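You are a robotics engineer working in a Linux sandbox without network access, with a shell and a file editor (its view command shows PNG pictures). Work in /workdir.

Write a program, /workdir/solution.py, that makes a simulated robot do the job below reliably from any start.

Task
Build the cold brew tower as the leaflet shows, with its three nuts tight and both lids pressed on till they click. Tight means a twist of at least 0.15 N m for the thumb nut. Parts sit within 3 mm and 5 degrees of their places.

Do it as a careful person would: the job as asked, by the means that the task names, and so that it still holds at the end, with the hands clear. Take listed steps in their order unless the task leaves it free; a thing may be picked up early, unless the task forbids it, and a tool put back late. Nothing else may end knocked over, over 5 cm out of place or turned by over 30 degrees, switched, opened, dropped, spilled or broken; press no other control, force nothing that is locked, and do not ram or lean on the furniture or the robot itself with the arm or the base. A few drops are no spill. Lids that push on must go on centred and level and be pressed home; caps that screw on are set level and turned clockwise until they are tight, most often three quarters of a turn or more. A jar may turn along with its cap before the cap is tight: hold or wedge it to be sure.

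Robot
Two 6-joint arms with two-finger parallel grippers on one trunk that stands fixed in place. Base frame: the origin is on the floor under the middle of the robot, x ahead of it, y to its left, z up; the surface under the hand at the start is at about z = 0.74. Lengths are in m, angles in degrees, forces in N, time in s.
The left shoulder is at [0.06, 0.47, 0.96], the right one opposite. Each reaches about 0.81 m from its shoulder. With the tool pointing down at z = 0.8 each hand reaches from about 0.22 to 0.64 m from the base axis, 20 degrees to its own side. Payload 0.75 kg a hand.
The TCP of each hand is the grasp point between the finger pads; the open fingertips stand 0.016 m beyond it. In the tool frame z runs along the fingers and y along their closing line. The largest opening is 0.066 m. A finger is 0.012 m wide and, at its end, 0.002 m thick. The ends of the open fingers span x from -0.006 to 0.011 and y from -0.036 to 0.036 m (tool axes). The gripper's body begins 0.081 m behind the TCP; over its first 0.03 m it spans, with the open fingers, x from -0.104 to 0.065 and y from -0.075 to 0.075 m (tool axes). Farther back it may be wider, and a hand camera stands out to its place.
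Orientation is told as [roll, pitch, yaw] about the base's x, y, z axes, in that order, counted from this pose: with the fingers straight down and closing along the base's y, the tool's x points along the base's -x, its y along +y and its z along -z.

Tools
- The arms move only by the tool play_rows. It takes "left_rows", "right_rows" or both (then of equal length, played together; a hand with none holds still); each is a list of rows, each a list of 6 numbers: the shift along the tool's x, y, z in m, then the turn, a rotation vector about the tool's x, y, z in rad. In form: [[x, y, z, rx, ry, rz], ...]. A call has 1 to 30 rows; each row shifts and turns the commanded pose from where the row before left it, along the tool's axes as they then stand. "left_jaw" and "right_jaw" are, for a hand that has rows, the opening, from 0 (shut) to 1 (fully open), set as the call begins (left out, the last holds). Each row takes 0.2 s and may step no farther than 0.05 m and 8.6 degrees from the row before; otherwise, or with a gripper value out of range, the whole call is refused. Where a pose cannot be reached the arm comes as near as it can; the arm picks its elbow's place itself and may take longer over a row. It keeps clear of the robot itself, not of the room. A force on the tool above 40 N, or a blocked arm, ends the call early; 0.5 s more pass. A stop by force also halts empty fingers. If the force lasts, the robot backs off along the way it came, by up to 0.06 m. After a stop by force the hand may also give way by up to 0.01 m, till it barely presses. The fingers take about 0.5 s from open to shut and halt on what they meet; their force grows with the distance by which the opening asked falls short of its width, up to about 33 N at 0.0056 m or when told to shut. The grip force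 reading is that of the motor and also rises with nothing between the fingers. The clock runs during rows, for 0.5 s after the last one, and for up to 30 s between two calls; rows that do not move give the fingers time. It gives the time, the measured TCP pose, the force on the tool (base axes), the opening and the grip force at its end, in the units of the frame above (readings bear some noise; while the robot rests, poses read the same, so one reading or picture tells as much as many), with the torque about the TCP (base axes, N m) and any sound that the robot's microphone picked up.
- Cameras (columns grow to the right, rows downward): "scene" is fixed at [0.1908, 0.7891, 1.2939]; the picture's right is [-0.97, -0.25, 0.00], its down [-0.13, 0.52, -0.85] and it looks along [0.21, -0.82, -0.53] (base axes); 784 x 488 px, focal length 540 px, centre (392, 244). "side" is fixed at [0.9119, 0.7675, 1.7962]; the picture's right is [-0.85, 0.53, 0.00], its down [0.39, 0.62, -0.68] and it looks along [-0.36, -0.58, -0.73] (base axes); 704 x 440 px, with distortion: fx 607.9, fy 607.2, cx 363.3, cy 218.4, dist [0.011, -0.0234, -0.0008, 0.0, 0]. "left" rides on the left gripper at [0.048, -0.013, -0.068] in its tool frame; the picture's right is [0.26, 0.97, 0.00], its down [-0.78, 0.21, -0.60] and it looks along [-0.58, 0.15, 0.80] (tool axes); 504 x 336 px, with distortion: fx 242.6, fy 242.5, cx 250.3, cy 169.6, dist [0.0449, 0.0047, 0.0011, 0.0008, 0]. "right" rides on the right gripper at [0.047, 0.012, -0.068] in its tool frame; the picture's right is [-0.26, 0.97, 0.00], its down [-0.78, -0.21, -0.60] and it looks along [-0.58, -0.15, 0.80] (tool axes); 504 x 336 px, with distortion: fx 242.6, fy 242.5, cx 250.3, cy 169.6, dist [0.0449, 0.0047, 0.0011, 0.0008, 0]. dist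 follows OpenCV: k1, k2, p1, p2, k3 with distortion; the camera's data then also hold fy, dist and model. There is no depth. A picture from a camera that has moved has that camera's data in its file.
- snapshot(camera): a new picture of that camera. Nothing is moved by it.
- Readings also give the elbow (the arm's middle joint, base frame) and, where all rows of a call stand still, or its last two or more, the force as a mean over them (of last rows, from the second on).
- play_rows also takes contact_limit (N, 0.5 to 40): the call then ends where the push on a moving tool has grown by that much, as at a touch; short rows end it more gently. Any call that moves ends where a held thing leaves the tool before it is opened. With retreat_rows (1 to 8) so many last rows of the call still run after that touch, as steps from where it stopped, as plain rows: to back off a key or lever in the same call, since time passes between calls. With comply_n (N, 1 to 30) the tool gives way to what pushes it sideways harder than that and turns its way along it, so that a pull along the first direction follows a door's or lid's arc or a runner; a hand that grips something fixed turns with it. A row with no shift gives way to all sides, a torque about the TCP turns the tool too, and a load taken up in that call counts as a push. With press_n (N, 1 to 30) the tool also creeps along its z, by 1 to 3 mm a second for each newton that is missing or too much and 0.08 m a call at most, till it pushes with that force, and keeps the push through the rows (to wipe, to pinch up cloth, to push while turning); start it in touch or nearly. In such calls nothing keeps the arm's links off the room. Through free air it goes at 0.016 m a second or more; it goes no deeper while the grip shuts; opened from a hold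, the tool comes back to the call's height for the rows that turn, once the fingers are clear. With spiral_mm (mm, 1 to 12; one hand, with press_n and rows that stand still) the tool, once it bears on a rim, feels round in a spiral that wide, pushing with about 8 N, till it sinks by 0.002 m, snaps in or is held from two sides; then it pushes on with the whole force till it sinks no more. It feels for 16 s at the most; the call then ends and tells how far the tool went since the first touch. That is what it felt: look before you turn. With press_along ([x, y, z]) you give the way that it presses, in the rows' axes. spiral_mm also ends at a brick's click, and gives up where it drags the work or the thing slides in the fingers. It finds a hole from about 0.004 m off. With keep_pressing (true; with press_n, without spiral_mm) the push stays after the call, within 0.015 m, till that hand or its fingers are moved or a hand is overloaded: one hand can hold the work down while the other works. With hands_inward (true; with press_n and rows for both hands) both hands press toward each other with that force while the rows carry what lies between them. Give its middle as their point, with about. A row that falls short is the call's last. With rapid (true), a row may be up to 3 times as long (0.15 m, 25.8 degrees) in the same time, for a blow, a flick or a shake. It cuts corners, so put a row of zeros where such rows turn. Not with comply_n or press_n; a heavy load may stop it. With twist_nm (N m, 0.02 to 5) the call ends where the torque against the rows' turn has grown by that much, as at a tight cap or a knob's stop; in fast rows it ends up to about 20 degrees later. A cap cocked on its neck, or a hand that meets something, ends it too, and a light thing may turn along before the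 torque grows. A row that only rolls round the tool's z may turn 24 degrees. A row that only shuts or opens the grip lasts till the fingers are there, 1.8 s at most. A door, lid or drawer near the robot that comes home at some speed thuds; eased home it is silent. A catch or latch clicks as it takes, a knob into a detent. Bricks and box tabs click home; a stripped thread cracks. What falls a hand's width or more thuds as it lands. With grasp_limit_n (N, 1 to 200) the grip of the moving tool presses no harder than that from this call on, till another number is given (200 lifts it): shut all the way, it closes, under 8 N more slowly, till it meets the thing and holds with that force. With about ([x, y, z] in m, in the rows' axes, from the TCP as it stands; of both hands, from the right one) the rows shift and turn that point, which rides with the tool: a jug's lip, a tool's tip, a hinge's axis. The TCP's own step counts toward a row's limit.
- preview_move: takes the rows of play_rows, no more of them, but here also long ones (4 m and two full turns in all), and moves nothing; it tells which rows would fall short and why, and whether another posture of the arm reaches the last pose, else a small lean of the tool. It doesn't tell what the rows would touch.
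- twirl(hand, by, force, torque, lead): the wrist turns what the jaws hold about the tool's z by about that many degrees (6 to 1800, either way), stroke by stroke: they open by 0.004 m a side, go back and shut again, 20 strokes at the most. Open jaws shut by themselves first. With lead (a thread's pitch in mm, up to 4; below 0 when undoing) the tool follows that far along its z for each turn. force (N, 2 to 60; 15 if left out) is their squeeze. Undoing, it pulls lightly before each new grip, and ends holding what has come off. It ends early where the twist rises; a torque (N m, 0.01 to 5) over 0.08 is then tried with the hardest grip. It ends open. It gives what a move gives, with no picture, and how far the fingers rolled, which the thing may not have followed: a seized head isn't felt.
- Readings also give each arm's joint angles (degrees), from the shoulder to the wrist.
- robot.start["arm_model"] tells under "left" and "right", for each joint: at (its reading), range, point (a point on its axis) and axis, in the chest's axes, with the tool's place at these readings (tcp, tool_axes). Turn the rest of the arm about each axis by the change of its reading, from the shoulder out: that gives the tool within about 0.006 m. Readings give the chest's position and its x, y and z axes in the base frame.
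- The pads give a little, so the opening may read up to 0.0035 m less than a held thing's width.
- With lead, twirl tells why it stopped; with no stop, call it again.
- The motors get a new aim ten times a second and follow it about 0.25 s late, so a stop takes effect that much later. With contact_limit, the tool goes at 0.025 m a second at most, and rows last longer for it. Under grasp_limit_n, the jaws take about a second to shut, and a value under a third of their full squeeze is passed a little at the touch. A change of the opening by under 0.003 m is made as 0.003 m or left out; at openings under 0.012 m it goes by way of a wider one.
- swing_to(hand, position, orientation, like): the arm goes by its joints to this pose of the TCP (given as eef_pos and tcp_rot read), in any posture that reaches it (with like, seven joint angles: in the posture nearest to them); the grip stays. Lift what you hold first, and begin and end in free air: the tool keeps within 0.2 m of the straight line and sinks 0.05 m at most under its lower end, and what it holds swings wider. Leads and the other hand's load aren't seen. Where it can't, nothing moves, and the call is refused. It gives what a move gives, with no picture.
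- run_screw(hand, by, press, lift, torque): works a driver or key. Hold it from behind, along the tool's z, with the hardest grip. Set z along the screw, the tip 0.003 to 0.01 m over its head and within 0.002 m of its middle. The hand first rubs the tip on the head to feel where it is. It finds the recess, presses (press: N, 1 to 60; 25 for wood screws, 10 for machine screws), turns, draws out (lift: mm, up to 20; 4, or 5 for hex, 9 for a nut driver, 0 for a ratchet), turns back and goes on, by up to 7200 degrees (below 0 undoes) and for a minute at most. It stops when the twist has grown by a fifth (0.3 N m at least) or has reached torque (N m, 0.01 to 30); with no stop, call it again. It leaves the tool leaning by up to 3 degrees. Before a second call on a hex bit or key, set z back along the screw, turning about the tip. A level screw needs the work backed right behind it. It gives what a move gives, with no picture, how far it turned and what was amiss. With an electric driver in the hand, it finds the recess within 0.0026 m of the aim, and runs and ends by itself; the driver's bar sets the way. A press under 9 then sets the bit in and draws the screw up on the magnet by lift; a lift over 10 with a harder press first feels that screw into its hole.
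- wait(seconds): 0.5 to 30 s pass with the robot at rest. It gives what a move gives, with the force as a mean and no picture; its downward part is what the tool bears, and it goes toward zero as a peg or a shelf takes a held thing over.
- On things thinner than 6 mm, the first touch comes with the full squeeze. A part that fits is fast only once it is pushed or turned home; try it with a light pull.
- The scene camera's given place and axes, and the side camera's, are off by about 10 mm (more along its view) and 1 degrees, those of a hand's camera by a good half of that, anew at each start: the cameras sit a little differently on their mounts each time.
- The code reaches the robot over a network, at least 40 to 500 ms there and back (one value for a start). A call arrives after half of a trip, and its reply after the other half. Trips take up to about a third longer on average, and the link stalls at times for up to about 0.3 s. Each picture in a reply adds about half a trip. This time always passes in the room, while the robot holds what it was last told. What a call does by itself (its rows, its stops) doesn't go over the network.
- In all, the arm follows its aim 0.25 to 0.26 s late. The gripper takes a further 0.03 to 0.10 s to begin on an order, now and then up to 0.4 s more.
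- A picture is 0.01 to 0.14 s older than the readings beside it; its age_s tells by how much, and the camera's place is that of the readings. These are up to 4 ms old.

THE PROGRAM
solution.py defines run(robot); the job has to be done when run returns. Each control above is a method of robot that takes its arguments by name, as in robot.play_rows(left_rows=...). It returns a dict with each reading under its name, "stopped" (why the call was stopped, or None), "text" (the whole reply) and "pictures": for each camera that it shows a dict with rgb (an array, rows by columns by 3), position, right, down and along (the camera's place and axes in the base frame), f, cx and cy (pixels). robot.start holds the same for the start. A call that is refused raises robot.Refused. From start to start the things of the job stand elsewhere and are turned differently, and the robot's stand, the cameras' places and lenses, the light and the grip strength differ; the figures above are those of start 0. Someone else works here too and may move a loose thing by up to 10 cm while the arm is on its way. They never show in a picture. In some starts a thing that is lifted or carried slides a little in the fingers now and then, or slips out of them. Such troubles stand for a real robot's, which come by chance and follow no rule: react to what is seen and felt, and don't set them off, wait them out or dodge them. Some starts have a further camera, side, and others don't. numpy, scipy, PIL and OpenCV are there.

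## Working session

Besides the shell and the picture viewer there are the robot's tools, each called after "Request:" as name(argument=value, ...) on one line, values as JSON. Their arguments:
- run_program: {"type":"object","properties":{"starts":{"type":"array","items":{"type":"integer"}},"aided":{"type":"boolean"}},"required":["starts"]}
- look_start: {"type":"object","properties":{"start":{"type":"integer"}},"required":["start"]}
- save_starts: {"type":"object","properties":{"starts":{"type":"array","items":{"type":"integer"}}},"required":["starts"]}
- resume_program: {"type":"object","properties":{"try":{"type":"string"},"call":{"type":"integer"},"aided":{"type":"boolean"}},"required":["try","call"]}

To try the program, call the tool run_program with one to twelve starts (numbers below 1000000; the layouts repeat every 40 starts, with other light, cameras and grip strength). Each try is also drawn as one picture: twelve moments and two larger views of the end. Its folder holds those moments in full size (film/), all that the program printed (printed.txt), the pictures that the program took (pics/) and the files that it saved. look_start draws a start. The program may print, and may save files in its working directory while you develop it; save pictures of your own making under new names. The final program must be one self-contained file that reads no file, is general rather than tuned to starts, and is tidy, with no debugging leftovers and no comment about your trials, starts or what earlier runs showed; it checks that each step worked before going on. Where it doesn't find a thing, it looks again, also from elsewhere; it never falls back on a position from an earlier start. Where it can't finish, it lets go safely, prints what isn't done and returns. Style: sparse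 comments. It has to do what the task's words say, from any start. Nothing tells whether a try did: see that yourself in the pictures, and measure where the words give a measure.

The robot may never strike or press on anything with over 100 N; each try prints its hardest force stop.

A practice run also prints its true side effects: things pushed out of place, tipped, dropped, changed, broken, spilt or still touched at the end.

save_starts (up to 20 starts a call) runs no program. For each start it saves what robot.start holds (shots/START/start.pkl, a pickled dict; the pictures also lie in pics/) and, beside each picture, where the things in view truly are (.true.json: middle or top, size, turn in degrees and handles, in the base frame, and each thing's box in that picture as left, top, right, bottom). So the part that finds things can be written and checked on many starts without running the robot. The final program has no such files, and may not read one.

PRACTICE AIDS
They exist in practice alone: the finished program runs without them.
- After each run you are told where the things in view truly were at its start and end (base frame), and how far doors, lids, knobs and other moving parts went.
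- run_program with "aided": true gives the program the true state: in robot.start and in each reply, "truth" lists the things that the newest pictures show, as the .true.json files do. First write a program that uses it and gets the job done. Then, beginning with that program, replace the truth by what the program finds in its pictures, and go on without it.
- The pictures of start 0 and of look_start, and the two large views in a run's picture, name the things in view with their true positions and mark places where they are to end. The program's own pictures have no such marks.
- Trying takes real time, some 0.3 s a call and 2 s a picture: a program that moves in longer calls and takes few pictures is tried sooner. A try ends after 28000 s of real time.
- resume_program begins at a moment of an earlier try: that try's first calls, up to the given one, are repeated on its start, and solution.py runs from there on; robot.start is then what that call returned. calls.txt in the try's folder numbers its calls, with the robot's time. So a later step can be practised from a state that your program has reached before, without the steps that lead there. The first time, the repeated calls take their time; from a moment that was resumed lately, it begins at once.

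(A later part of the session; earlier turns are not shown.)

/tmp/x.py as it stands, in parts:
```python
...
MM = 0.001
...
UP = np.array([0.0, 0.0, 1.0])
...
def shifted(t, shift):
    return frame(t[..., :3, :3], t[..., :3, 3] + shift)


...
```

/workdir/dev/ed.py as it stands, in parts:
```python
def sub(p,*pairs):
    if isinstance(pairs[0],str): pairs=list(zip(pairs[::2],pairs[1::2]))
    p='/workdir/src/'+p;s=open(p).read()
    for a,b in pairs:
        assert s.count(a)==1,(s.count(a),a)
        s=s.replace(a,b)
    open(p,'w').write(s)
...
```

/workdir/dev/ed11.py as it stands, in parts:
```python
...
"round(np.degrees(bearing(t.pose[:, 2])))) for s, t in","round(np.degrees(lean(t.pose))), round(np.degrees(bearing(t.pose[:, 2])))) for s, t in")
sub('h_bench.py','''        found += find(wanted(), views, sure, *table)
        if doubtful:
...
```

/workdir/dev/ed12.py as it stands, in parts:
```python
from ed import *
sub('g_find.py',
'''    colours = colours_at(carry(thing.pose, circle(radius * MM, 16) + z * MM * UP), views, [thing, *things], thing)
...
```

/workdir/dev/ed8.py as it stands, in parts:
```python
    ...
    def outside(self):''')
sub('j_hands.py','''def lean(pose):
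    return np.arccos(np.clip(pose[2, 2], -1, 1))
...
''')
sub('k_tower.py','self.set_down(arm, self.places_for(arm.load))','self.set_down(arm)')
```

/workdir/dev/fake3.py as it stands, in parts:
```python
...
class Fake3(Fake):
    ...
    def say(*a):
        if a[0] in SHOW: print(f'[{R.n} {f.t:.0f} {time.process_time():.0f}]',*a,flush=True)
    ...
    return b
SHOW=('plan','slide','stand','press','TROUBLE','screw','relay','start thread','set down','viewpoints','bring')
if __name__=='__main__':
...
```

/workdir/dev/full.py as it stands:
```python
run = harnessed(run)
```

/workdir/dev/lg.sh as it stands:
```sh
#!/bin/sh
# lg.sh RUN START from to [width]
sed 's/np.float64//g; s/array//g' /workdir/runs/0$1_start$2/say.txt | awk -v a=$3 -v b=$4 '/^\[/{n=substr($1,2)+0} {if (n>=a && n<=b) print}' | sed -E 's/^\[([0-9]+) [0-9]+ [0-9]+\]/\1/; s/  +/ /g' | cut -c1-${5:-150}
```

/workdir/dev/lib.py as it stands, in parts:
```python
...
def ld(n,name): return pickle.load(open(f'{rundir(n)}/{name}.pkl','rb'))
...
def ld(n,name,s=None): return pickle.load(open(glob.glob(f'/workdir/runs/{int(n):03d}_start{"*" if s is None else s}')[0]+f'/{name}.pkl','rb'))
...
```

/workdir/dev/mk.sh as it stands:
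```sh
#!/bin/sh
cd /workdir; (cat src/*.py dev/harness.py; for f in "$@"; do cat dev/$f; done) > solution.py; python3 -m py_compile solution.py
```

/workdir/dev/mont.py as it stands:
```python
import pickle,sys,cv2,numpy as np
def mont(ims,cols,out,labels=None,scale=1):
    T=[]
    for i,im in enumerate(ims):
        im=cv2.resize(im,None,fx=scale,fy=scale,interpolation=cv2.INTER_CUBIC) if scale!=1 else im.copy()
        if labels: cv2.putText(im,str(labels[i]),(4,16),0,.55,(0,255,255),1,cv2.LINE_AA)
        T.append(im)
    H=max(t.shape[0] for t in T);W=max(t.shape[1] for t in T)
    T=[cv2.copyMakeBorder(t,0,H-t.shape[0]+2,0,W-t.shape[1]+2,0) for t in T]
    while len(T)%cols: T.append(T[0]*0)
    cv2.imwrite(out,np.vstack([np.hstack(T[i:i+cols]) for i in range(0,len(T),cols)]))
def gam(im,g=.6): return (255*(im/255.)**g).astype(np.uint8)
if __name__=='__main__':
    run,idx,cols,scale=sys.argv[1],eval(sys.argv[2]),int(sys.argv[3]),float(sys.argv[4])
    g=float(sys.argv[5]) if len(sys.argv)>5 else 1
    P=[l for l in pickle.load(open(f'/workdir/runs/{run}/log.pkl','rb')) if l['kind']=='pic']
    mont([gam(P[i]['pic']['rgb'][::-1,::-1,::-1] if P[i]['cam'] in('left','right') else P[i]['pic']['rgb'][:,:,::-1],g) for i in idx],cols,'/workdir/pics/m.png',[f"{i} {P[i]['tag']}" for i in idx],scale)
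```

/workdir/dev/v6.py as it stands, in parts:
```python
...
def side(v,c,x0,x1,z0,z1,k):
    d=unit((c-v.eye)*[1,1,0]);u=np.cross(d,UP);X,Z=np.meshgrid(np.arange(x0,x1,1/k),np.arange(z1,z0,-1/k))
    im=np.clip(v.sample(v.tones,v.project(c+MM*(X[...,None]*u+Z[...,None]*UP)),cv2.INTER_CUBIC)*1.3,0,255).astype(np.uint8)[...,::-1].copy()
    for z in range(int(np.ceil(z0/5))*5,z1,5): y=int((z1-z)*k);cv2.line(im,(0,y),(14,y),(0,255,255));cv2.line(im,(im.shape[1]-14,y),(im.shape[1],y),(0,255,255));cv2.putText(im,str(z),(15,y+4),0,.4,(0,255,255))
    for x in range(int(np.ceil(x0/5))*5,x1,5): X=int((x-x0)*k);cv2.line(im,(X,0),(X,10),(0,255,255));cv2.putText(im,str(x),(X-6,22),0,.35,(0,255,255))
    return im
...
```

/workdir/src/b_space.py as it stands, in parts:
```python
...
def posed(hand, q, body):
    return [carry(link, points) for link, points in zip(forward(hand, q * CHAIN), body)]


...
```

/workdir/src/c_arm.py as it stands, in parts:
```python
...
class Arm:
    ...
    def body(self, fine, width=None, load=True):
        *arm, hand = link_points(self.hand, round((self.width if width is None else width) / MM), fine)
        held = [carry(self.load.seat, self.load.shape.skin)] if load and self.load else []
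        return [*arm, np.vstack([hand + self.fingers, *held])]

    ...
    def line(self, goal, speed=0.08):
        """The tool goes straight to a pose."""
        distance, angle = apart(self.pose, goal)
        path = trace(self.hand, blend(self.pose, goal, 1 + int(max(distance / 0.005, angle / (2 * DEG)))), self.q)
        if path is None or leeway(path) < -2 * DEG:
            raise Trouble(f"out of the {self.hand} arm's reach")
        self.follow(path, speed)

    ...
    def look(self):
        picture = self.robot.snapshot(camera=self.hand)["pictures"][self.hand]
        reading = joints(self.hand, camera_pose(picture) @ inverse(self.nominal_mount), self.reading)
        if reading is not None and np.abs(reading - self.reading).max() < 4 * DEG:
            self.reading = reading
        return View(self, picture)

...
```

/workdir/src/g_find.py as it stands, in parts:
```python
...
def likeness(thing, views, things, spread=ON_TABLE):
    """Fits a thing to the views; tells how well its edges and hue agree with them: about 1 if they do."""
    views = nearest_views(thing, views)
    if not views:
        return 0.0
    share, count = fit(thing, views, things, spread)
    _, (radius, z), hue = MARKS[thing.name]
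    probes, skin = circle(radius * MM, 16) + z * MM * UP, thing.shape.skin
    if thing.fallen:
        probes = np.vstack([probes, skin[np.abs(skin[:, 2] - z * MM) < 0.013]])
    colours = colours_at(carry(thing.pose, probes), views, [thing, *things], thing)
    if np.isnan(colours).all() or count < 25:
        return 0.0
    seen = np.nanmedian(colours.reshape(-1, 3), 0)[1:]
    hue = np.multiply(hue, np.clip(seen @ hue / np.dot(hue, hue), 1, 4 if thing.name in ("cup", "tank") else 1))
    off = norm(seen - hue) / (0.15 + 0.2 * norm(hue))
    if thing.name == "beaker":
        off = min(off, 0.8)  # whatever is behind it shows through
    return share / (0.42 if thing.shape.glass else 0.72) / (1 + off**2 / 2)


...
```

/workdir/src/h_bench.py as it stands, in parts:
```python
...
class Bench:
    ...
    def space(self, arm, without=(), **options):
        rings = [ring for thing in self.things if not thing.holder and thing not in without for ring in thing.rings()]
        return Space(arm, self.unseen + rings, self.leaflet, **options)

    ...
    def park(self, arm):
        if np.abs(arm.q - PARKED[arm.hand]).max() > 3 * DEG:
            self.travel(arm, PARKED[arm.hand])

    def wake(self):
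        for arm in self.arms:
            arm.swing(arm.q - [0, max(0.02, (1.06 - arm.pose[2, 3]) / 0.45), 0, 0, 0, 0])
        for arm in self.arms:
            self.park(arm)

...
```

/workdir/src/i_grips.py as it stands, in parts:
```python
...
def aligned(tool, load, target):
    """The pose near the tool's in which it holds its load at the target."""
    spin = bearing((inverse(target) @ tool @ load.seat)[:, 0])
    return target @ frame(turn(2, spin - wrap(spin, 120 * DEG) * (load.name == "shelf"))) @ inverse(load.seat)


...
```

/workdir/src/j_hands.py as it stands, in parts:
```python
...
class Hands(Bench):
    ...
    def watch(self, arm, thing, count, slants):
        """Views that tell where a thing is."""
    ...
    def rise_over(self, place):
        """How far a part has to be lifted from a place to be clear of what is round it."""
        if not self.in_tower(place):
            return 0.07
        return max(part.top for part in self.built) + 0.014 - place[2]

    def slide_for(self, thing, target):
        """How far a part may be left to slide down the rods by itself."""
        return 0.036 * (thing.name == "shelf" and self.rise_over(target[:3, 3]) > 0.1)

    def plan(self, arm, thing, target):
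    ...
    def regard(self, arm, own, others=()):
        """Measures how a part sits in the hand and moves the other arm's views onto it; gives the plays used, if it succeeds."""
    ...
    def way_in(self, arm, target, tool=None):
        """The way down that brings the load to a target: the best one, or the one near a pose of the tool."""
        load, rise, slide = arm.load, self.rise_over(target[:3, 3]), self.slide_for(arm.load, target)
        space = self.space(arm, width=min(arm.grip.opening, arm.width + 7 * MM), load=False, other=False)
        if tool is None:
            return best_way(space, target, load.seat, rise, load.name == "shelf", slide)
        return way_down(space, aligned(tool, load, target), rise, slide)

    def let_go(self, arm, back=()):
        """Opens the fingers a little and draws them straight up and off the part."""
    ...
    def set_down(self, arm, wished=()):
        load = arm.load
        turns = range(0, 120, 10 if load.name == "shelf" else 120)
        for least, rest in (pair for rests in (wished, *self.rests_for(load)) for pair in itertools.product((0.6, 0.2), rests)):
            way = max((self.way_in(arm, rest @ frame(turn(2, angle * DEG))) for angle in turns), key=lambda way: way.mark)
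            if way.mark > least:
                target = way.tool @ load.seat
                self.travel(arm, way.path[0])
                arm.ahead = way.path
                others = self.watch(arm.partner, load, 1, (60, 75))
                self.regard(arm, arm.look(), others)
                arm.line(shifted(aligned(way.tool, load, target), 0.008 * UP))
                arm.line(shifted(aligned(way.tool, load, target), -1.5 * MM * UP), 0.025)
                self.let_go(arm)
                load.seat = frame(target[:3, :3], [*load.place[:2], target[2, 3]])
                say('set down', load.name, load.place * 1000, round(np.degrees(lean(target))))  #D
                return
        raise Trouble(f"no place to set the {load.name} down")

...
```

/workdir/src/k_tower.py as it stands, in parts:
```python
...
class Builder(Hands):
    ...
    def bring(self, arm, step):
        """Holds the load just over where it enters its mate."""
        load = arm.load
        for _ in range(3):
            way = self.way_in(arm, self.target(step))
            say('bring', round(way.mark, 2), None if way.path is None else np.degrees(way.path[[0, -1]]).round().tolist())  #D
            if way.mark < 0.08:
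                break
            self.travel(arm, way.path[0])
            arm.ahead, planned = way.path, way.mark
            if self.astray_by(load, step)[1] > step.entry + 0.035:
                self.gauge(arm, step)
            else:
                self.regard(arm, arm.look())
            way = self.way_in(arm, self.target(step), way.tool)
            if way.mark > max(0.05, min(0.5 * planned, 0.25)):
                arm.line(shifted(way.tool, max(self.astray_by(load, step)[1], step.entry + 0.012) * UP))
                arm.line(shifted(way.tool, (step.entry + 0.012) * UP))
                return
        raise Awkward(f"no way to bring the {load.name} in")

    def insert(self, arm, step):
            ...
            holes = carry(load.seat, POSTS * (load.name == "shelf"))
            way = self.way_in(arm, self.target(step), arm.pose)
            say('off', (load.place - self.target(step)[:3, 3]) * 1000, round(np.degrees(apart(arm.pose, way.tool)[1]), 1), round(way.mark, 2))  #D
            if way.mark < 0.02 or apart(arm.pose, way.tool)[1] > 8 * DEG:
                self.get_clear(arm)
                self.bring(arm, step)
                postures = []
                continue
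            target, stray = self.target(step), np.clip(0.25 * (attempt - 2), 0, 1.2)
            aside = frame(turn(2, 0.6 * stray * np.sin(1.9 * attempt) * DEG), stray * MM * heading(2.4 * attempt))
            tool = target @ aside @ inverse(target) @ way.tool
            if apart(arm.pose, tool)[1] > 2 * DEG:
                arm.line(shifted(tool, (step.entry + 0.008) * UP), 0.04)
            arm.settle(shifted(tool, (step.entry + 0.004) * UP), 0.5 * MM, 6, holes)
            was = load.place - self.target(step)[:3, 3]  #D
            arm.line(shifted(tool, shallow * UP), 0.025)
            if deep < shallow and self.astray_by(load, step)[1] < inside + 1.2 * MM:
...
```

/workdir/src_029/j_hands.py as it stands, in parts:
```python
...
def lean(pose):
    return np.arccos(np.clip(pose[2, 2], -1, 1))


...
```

View /workdir/pics/m.png

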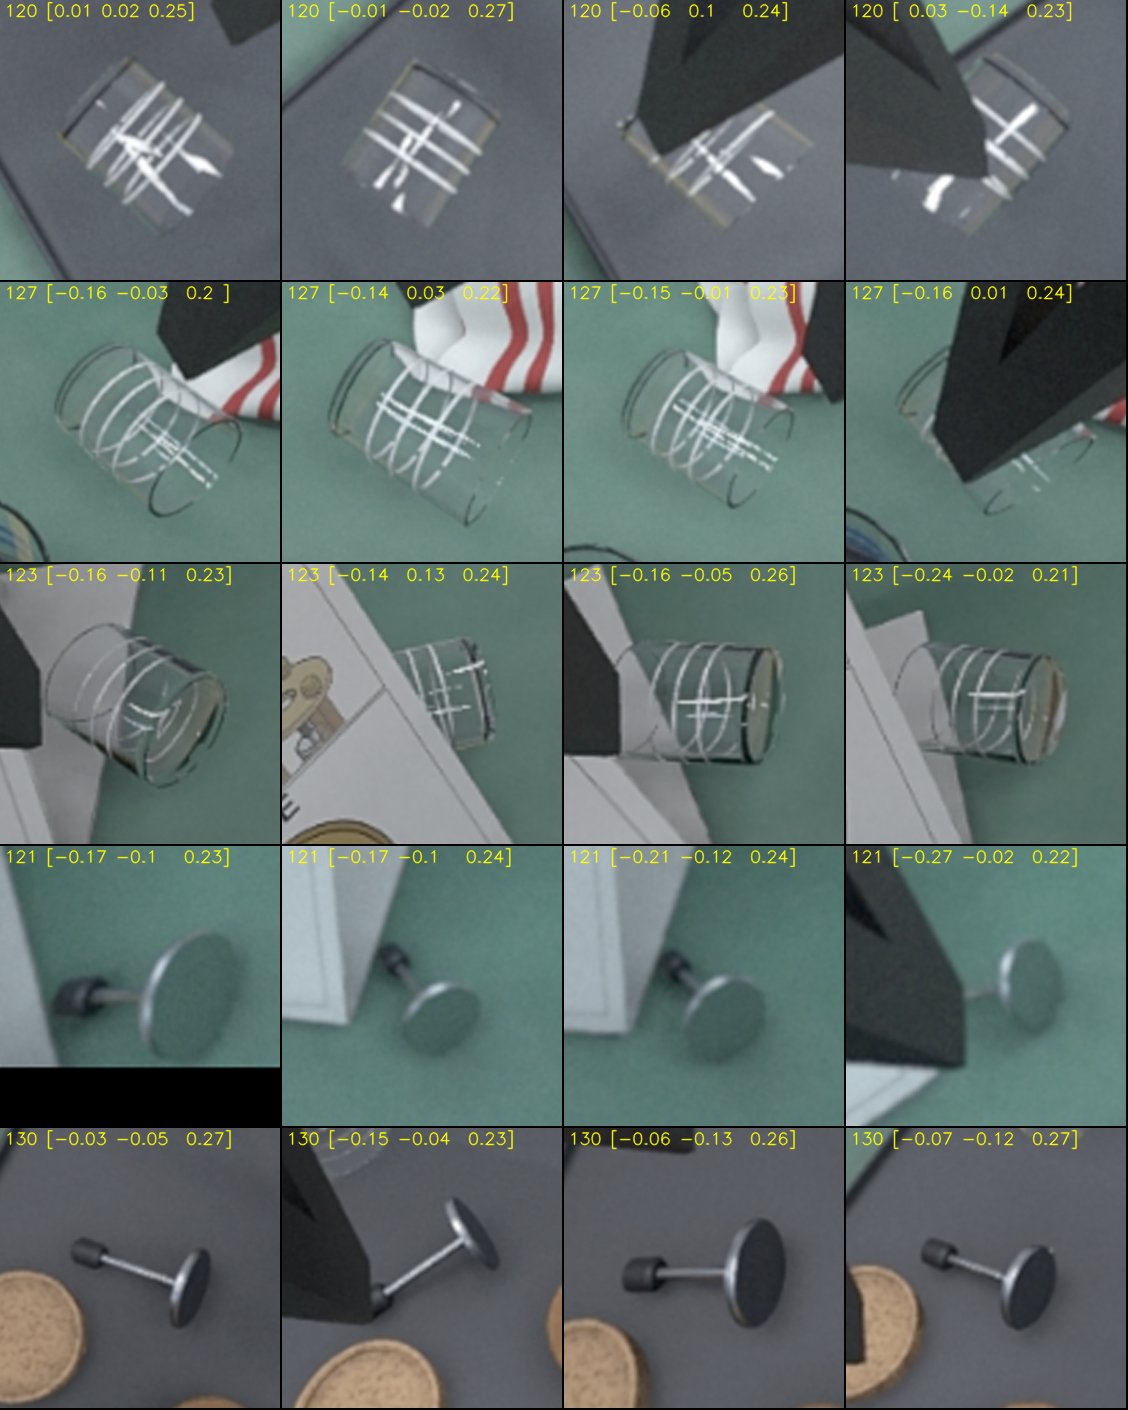

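```bash
cd /workdir/dev; grep -n snapshot ../runs/030_start124/calls.txt | awk -F'[: ]+' '$2>206 && $2<226' | head; ls ../runs/030_start124/pics | grep png | wc -l;  ls ../runs/030_start124/pics | grep png | sed -n 70,90p
```

```text
211:211 465.9 s snapshot
213:213 468.4 s snapshot
215:215 470.9 s snapshot
217:217 473.7 s snapshot
219:219 475.9 s snapshot
221:221 479.0 s snapshot
225:225 491.1 s snapshot
159
188_right.png
207_right.png
209_right.png
216_left.png
221_left.png
227_left.png
239_left.png
245_left.png
247_left.png
249_left.png
252_left.png
254_left.png
256_left.png
260_right.png
265_right.png
267_right.png
272_left.png
274_left.png
276_left.png
278_left.png
280_left.png
```

```bash
cd /workdir/dev; cat > l5.py <<'EOF'
from lib import *
fs=sorted(glob.glob('/workdir/runs/030_start124/pics/2[4-5]*_left.png'))[:6]
mont([gam(np.ascontiguousarray(cv2.imread(f)[::-1,::-1]),.7) for f in fs],3,'/workdir/pics/m.png',[f[-12:] for f in fs])
EOF
python3 l5.py
```

```text
(no output)
```

View /workdir/pics/m.png

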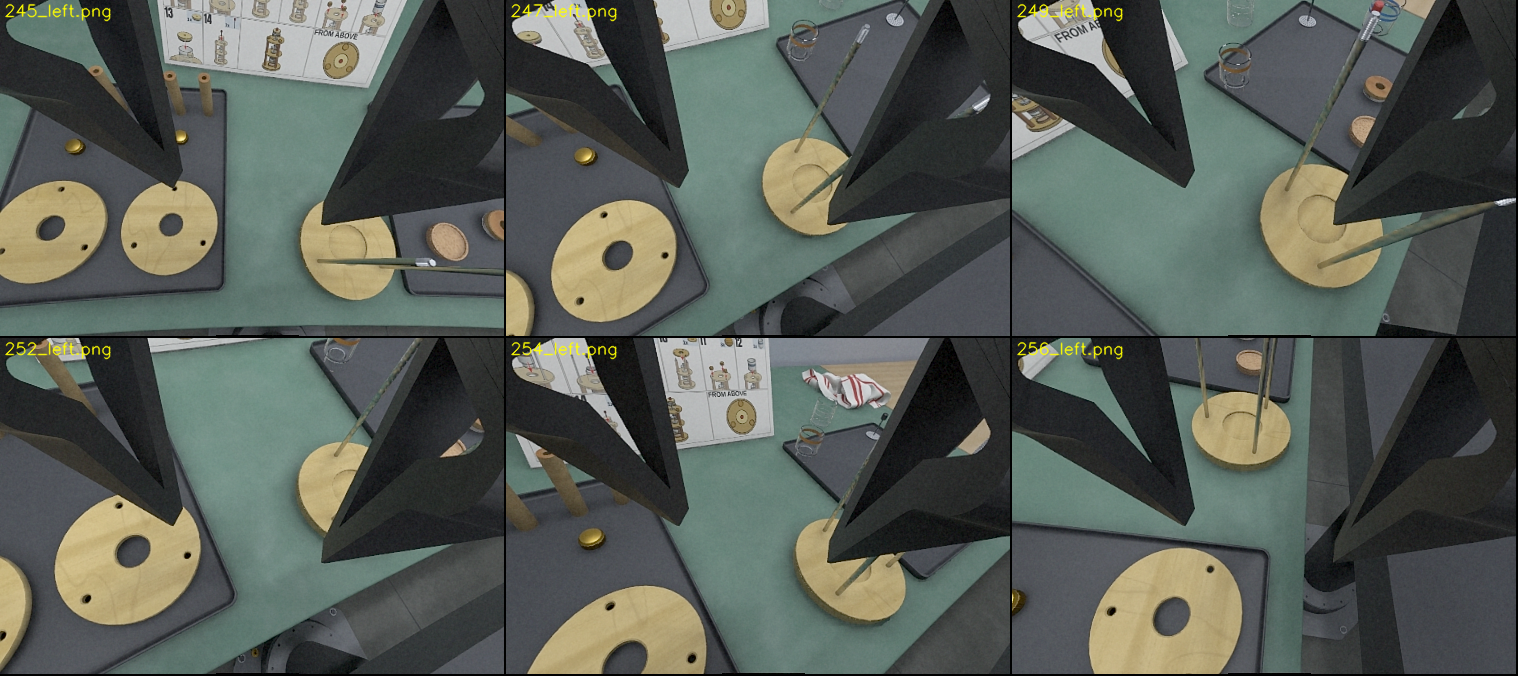

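```bash
cd /workdir/dev; ./lg.sh 30 125 476 535 220; cat > l6.py <<'EOF'
from lib import *
c=ld(30,'calls',125)
for n,name,kw,o in c:
    if 492<=n<=502 and name!='snapshot': print(n,name,len(kw.get('right_rows',[])),len(kw.get('left_rows',[])),o['right_eef_pos'],o['right_tcp_rot'],o['right_joint angles'],o['right_wrist_force'],o['left_eef_pos'],o.get('stopped'))
EOF
python3 l6.py
```

```text
476 guesses [((0.87), 'pale lid', [251.0, -585.0, 755.0], 0, 0), ((0.28), 'pale lid', [258.0, -772.0, 751.0], 0, 0), ((0.15), 'pale lid', [222.0, -476.0, 750.0], 0, 0), ((0.13), 'pale lid', [230.0, -530.0, 753.0], 0, 0)]
476 stock 0.16 doubt ['pale lid'] wanted [] found [('pale lid', [251.0, -585.0, 747.0])]
481 inspect pale lid 0.56 [-0.55 -0.31 2.28] [ 250.43 -585.05 749.4 ]
481 plan pale lid right 1.33 (0.0, 15, 0.015, ([-21., 13., 142., -20., 37., 146.]))
486 last look 0.56 102.0 0.66 [-0.48 0.67 0.65]
488 reach [ 2.51 -1.43 0.3 ] [-2.5 -0.5 1.9]
489 reach [-0.6 -0.01 -0.21] [ 1.4 -1.5 -1.1]
490 grip 56.1 [-1.55 0.68 -0.35]
492 in hand 7 [0.54 0.7 0.45 0.52 0.34 0.42 0.61] 0.76 [159.] pad [-1.06 1.18 4.52] foot [-1.71 0.35 4.51] [-1.95 -5.27 0.53] 56.1 arms [0. 0. 0.]
492 RECOVERED pale lid 1.33
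499 in hand 7 [0.5 0.45 0.43 0.53 0.75 0.44 0.45] 0.82 [153. 95.] pad [-1.22 -0.49 -6.25] foot [ 7.27 1.02 -5. ] [-9.49 27.74 3.61] 56.1 arms [-0.02 -0.18 2.68]
500 ODD play_rows {'stopped': 'stopped in row 8 (right hand): the arm was blocked (hand on something outside); the commanded pose is now the measured one', 'the right forearm leant on something, up to 61 N': '', 'hardest
500 TROUBLE Halted('stopped in row 8 (right hand): the arm was blocked (hand on something outside); the commanded pose is now the measured one')
501 ODD play_rows {'the right forearm leant on something, up to 15 N': '', 'hardest press of base, trunk or arm so far': '34 N'}
502 ODD swing_to {'the right wrist leant on something, up to 4 N': '', 'hardest press of base, trunk or arm so far': '34 N'}
503 ODD play_rows {'hardest press of base, trunk or arm so far': '34 N'}
504 ODD play_rows {'the right wrist leant on something, up to 7 N': '', 'hardest press of base, trunk or arm so far': '34 N'}
505 ODD swing_to {'the right wrist leant on something, up to 5 N': '', 'hardest press of base, trunk or arm so far': '34 N'}
506 ODD play_rows {'hardest press of base, trunk or arm so far': '34 N'}
507 ODD play_rows {'hardest press of base, trunk or arm so far': '34 N'}
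508 ODD play_rows {'hardest press of base, trunk or arm so far': '34 N'}
510 ODD play_rows {'hardest press of base, trunk or arm so far': '34 N'}
511 inspect base 1.11 [0.03 0.26 0.41] [334.03 -70.56 740.37]
512 ODD play_rows {'hardest press of base, trunk or arm so far': '34 N'}
513 ODD play_rows {'hardest press of base, trunk or arm so far': '34 N'}
514 ODD swing_to {'hardest press of base, trunk or arm so far': '34 N'}
515 ODD play_rows {'hardest press of base, trunk or arm so far': '34 N'}
516 ODD play_rows {'hardest press of base, trunk or arm so far': '34 N'}
517 ODD play_rows {'hardest press of base, trunk or arm so far': '34 N'}
519 in hand 1 [0.98] 0.95 [213. 98.] pad [-0.19 -0.1 -0.07] foot [-0.13 -0.08 -0.08] [0.28 0.25 0.48] 56.1 arms [-1.03 0.4 2.58]
520 ODD play_rows {'hardest press of base, trunk or arm so far': '34 N'}
521 ODD play_rows {'hardest press of base, trunk or arm so far': '34 N'}
522 ODD play_rows {'hardest press of base, trunk or arm so far': '34 N'}
523 ODD play_rows {'hardest press of base, trunk or arm so far': '34 N'}
524 ODD play_rows {'hardest press of base, trunk or arm so far': '34 N'}
524 set down pale lid [ 302.79 -192.71 737.11] 0
525 ODD play_rows {'hardest press of base, trunk or arm so far': '34 N'}
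526 ODD play_rows {'hardest press of base, trunk or arm so far': '34 N'}
527 ODD play_rows {'hardest press of base, trunk or arm so far': '34 N'}
528 ODD swing_to {'hardest press of base, trunk or arm so far': '34 N'}
529 ODD play_rows {'hardest press of base, trunk or arm so far': '34 N'}
530 ODD play_rows {'hardest press of base, trunk or arm so far': '34 N'}
532 ODD play_rows {'hardest press of base, trunk or arm so far': '34 N'}
533 inspect pale lid 1.12 [-0.91 -2.2 2.72] [ 301.88 -194.91 739.83]
533 RESULT pale lid [ 301.88 -194.91 739.83] 0
534 ODD play_rows {'hardest press of base, trunk or arm so far': '34 N'}
534 real 1401 cpu 156
493 play_rows 4 0 [0.2518, -0.584, 0.8565] [-0.1, -13.3, -152.8] [-21.8, -3.9, 0.0, 139.0, -12.3, 54.4, 138.9] [0.4, 0.7, -4.2] [0.339, 0.5277, 1.1033] None
494 play_rows 15 0 [0.2725, -0.2152, 0.8315] [-3.1, -8.2, -93.3] [51.5, 16.0, 0.0, 116.5, -2.6, 55.9, 146.6] [-1.7, -3.5, 0.1] [0.339, 0.5277, 1.1033] None
495 play_rows 0 20 [0.2728, -0.2143, 0.8316] [-3.0, -8.1, -93.3] [51.6, 16.1, 0.0, 116.4, -2.6, 55.9, 146.6] [-1.8, -2.6, 0.8] [0.2829, 0.0179, 0.9983] None
496 swing_to 0 0 [0.2728, -0.2141, 0.8317] [-3.0, -8.1, -93.3] [51.6, 16.1, 0.0, 116.4, -2.6, 55.9, 146.7] [-1.8, -3.5, 0.4] [0.1966, -0.0282, 0.9686] None
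497 play_rows 0 7 [0.2729, -0.2139, 0.8317] [-3.0, -8.1, -93.3] [51.6, 16.1, 0.0, 116.3, -2.6, 55.9, 146.7] [-1.5, -1.7, 0.8] [0.2143, -0.1125, 0.8857] None
500 play_rows 13 0 [0.2773, -0.2098, 0.8031] [-8.4, -24.0, -91.6] [53.8, 30.2, 0.0, 103.1, -6.6, 71.4, 150.6] [0.3, 0.0, 1.8] [0.2136, -0.1136, 0.8867] stopped in row 8 (right hand): the arm was blocked (hand on something outside); the commanded pose is now the measured one
501 play_rows 0 7 [0.276, -0.2106, 0.8028] [-8.5, -23.8, -91.7] [53.8, 30.0, 0.0, 103.5, -6.3, 71.1, 150.5] [-0.8, -0.5, 0.1] [0.1936, -0.0281, 0.9716] None
502 swing_to 0 0 [0.2759, -0.2106, 0.8028] [-8.5, -23.8, -91.7] [53.8, 30.0, 0.0, 103.5, -6.3, 71.1, 150.5] [0.1, -0.6, -0.6] [0.2799, 0.0167, 0.9965] None
```

```bash
cd /workdir/dev; cat > ed13.py <<'EOF'
from ed import *
sub('h_bench.py','''    def wake(self):
''','''    def make_room(self, arm, path):
        """Keeps a path free for an arm; tells whether the other had to leave for it."""
        body, other, arm.ahead = arm.body(True), self.space(arm).other, []
        crowded = min(other.query(np.vstack(posed(arm.hand, q, body)))[0].min() for q in path) < 0.008
        if crowded:
            say('making room')  #D
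            self.park(arm.partner)
        arm.ahead = path
        return crowded

    def wake(self):
''')
sub('j_hands.py','''        """How far a part may be left to slide down the rods by itself."""
        return 0.036 * (thing.name == "shelf" and self.rise_over(target[:3, 3]) > 0.1)
''','''        """How far a part may be left to go by itself: a shelf far down the rods, or the needle onto its side."""
        return 0.036 * (thing.name == "shelf" and self.rise_over(target[:3, 3]) > 0.1 or thing.name == "needle" and lean(target) > 1)
''',
'''                others = self.watch(arm.partner, load, 1, (60, 75))
                self.regard(arm, arm.look(), others)
                arm.line(shifted(aligned(way.tool, load, target), 0.008 * UP))
                arm.line(shifted(aligned(way.tool, load, target), -1.5 * MM * UP), 0.025)
                self.let_go(arm)
''','''                others = self.watch(arm.partner, load, 1, (60, 75))
                self.regard(arm, arm.look(), others)
                way = self.way_in(arm, target, way.tool)
            if way.mark > least:
                self.make_room(arm, way.path)
                arm.line(shifted(way.tool, (way.short + 0.008) * UP))
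                arm.line(shifted(way.tool, (way.short - 1.5 * MM) * UP), 0.025)
                self.let_go(arm)
''')
sub('k_tower.py','''            if way.mark > max(0.05, min(0.5 * planned, 0.25)):
''','''            if way.mark > max(0.05, min(0.5 * planned, 0.25)):
                self.make_room(arm, way.path)
''',
'''            target, stray = self.target(step), np.clip''','''            if self.make_room(arm, way.path):
                postures = []
            target, stray = self.target(step), np.clip''')
sub('g_find.py','''    if thing.name == "beaker":
        off = min(off, 0.8)  # whatever is behind it shows through
''','''    if thing.name == "beaker" or thing.name == "filter" and thing.fallen:
        off = min(off, 0.8)  # these take on the colours round them
''')
EOF
python3 ed13.py; sed -i "s/SHOW=('plan'/SHOW=('making room','plan'/" fake3.py;  (OMP_NUM_THREADS=1 timeout 500 python3 fake3.py 29 90 0 2>&1 | cut -c1-170 | grep -v viewpoints | grep -E 'room|TROUBLE|end|Error|shelf|relay' > /tmp/a.txt &  OMP_NUM_THREADS=1 timeout 500 python3 fake3.py 29 77 0 2>&1 | cut -c1-170 | grep -v viewpoints | grep -E 'room|TROUBLE|end|Error|shelf|relay' > /tmp/b.txt; wait); cat /tmp/a.txt /tmp/b.txt
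```

```text
[490 651 77] plan shelf left 0.65 (-0.042, 35, 0.004, array([-40.,  36., 106., -51.,  47., 123.]))
[781 1093 122] plan shelf left 1.33 (0.042, 22, 0.0015, array([-34.,  37.,  98., -19.,  61., 142.]))
end 180.374501579
[189 204 33] relay beaker 0.6211980184863539 (array([ 0.33, -0.25,  0.75]), np.float64(0.0))
[504 744 101] plan shelf left 0.65 (0.042, 35, 0.004, array([-35.,  45.,  85., -45.,  54., 111.]))
[807 1223 147] plan shelf left 1.34 (0.042, 22, 0.0015, array([-30.,  39.,  94., -16.,  65., 146.]))
end 206.679209776
```

```bash
cd /workdir; rm -rf src_031; cp -r src src_031; dev/mk.sh full.py
```

```text
(no output)
```

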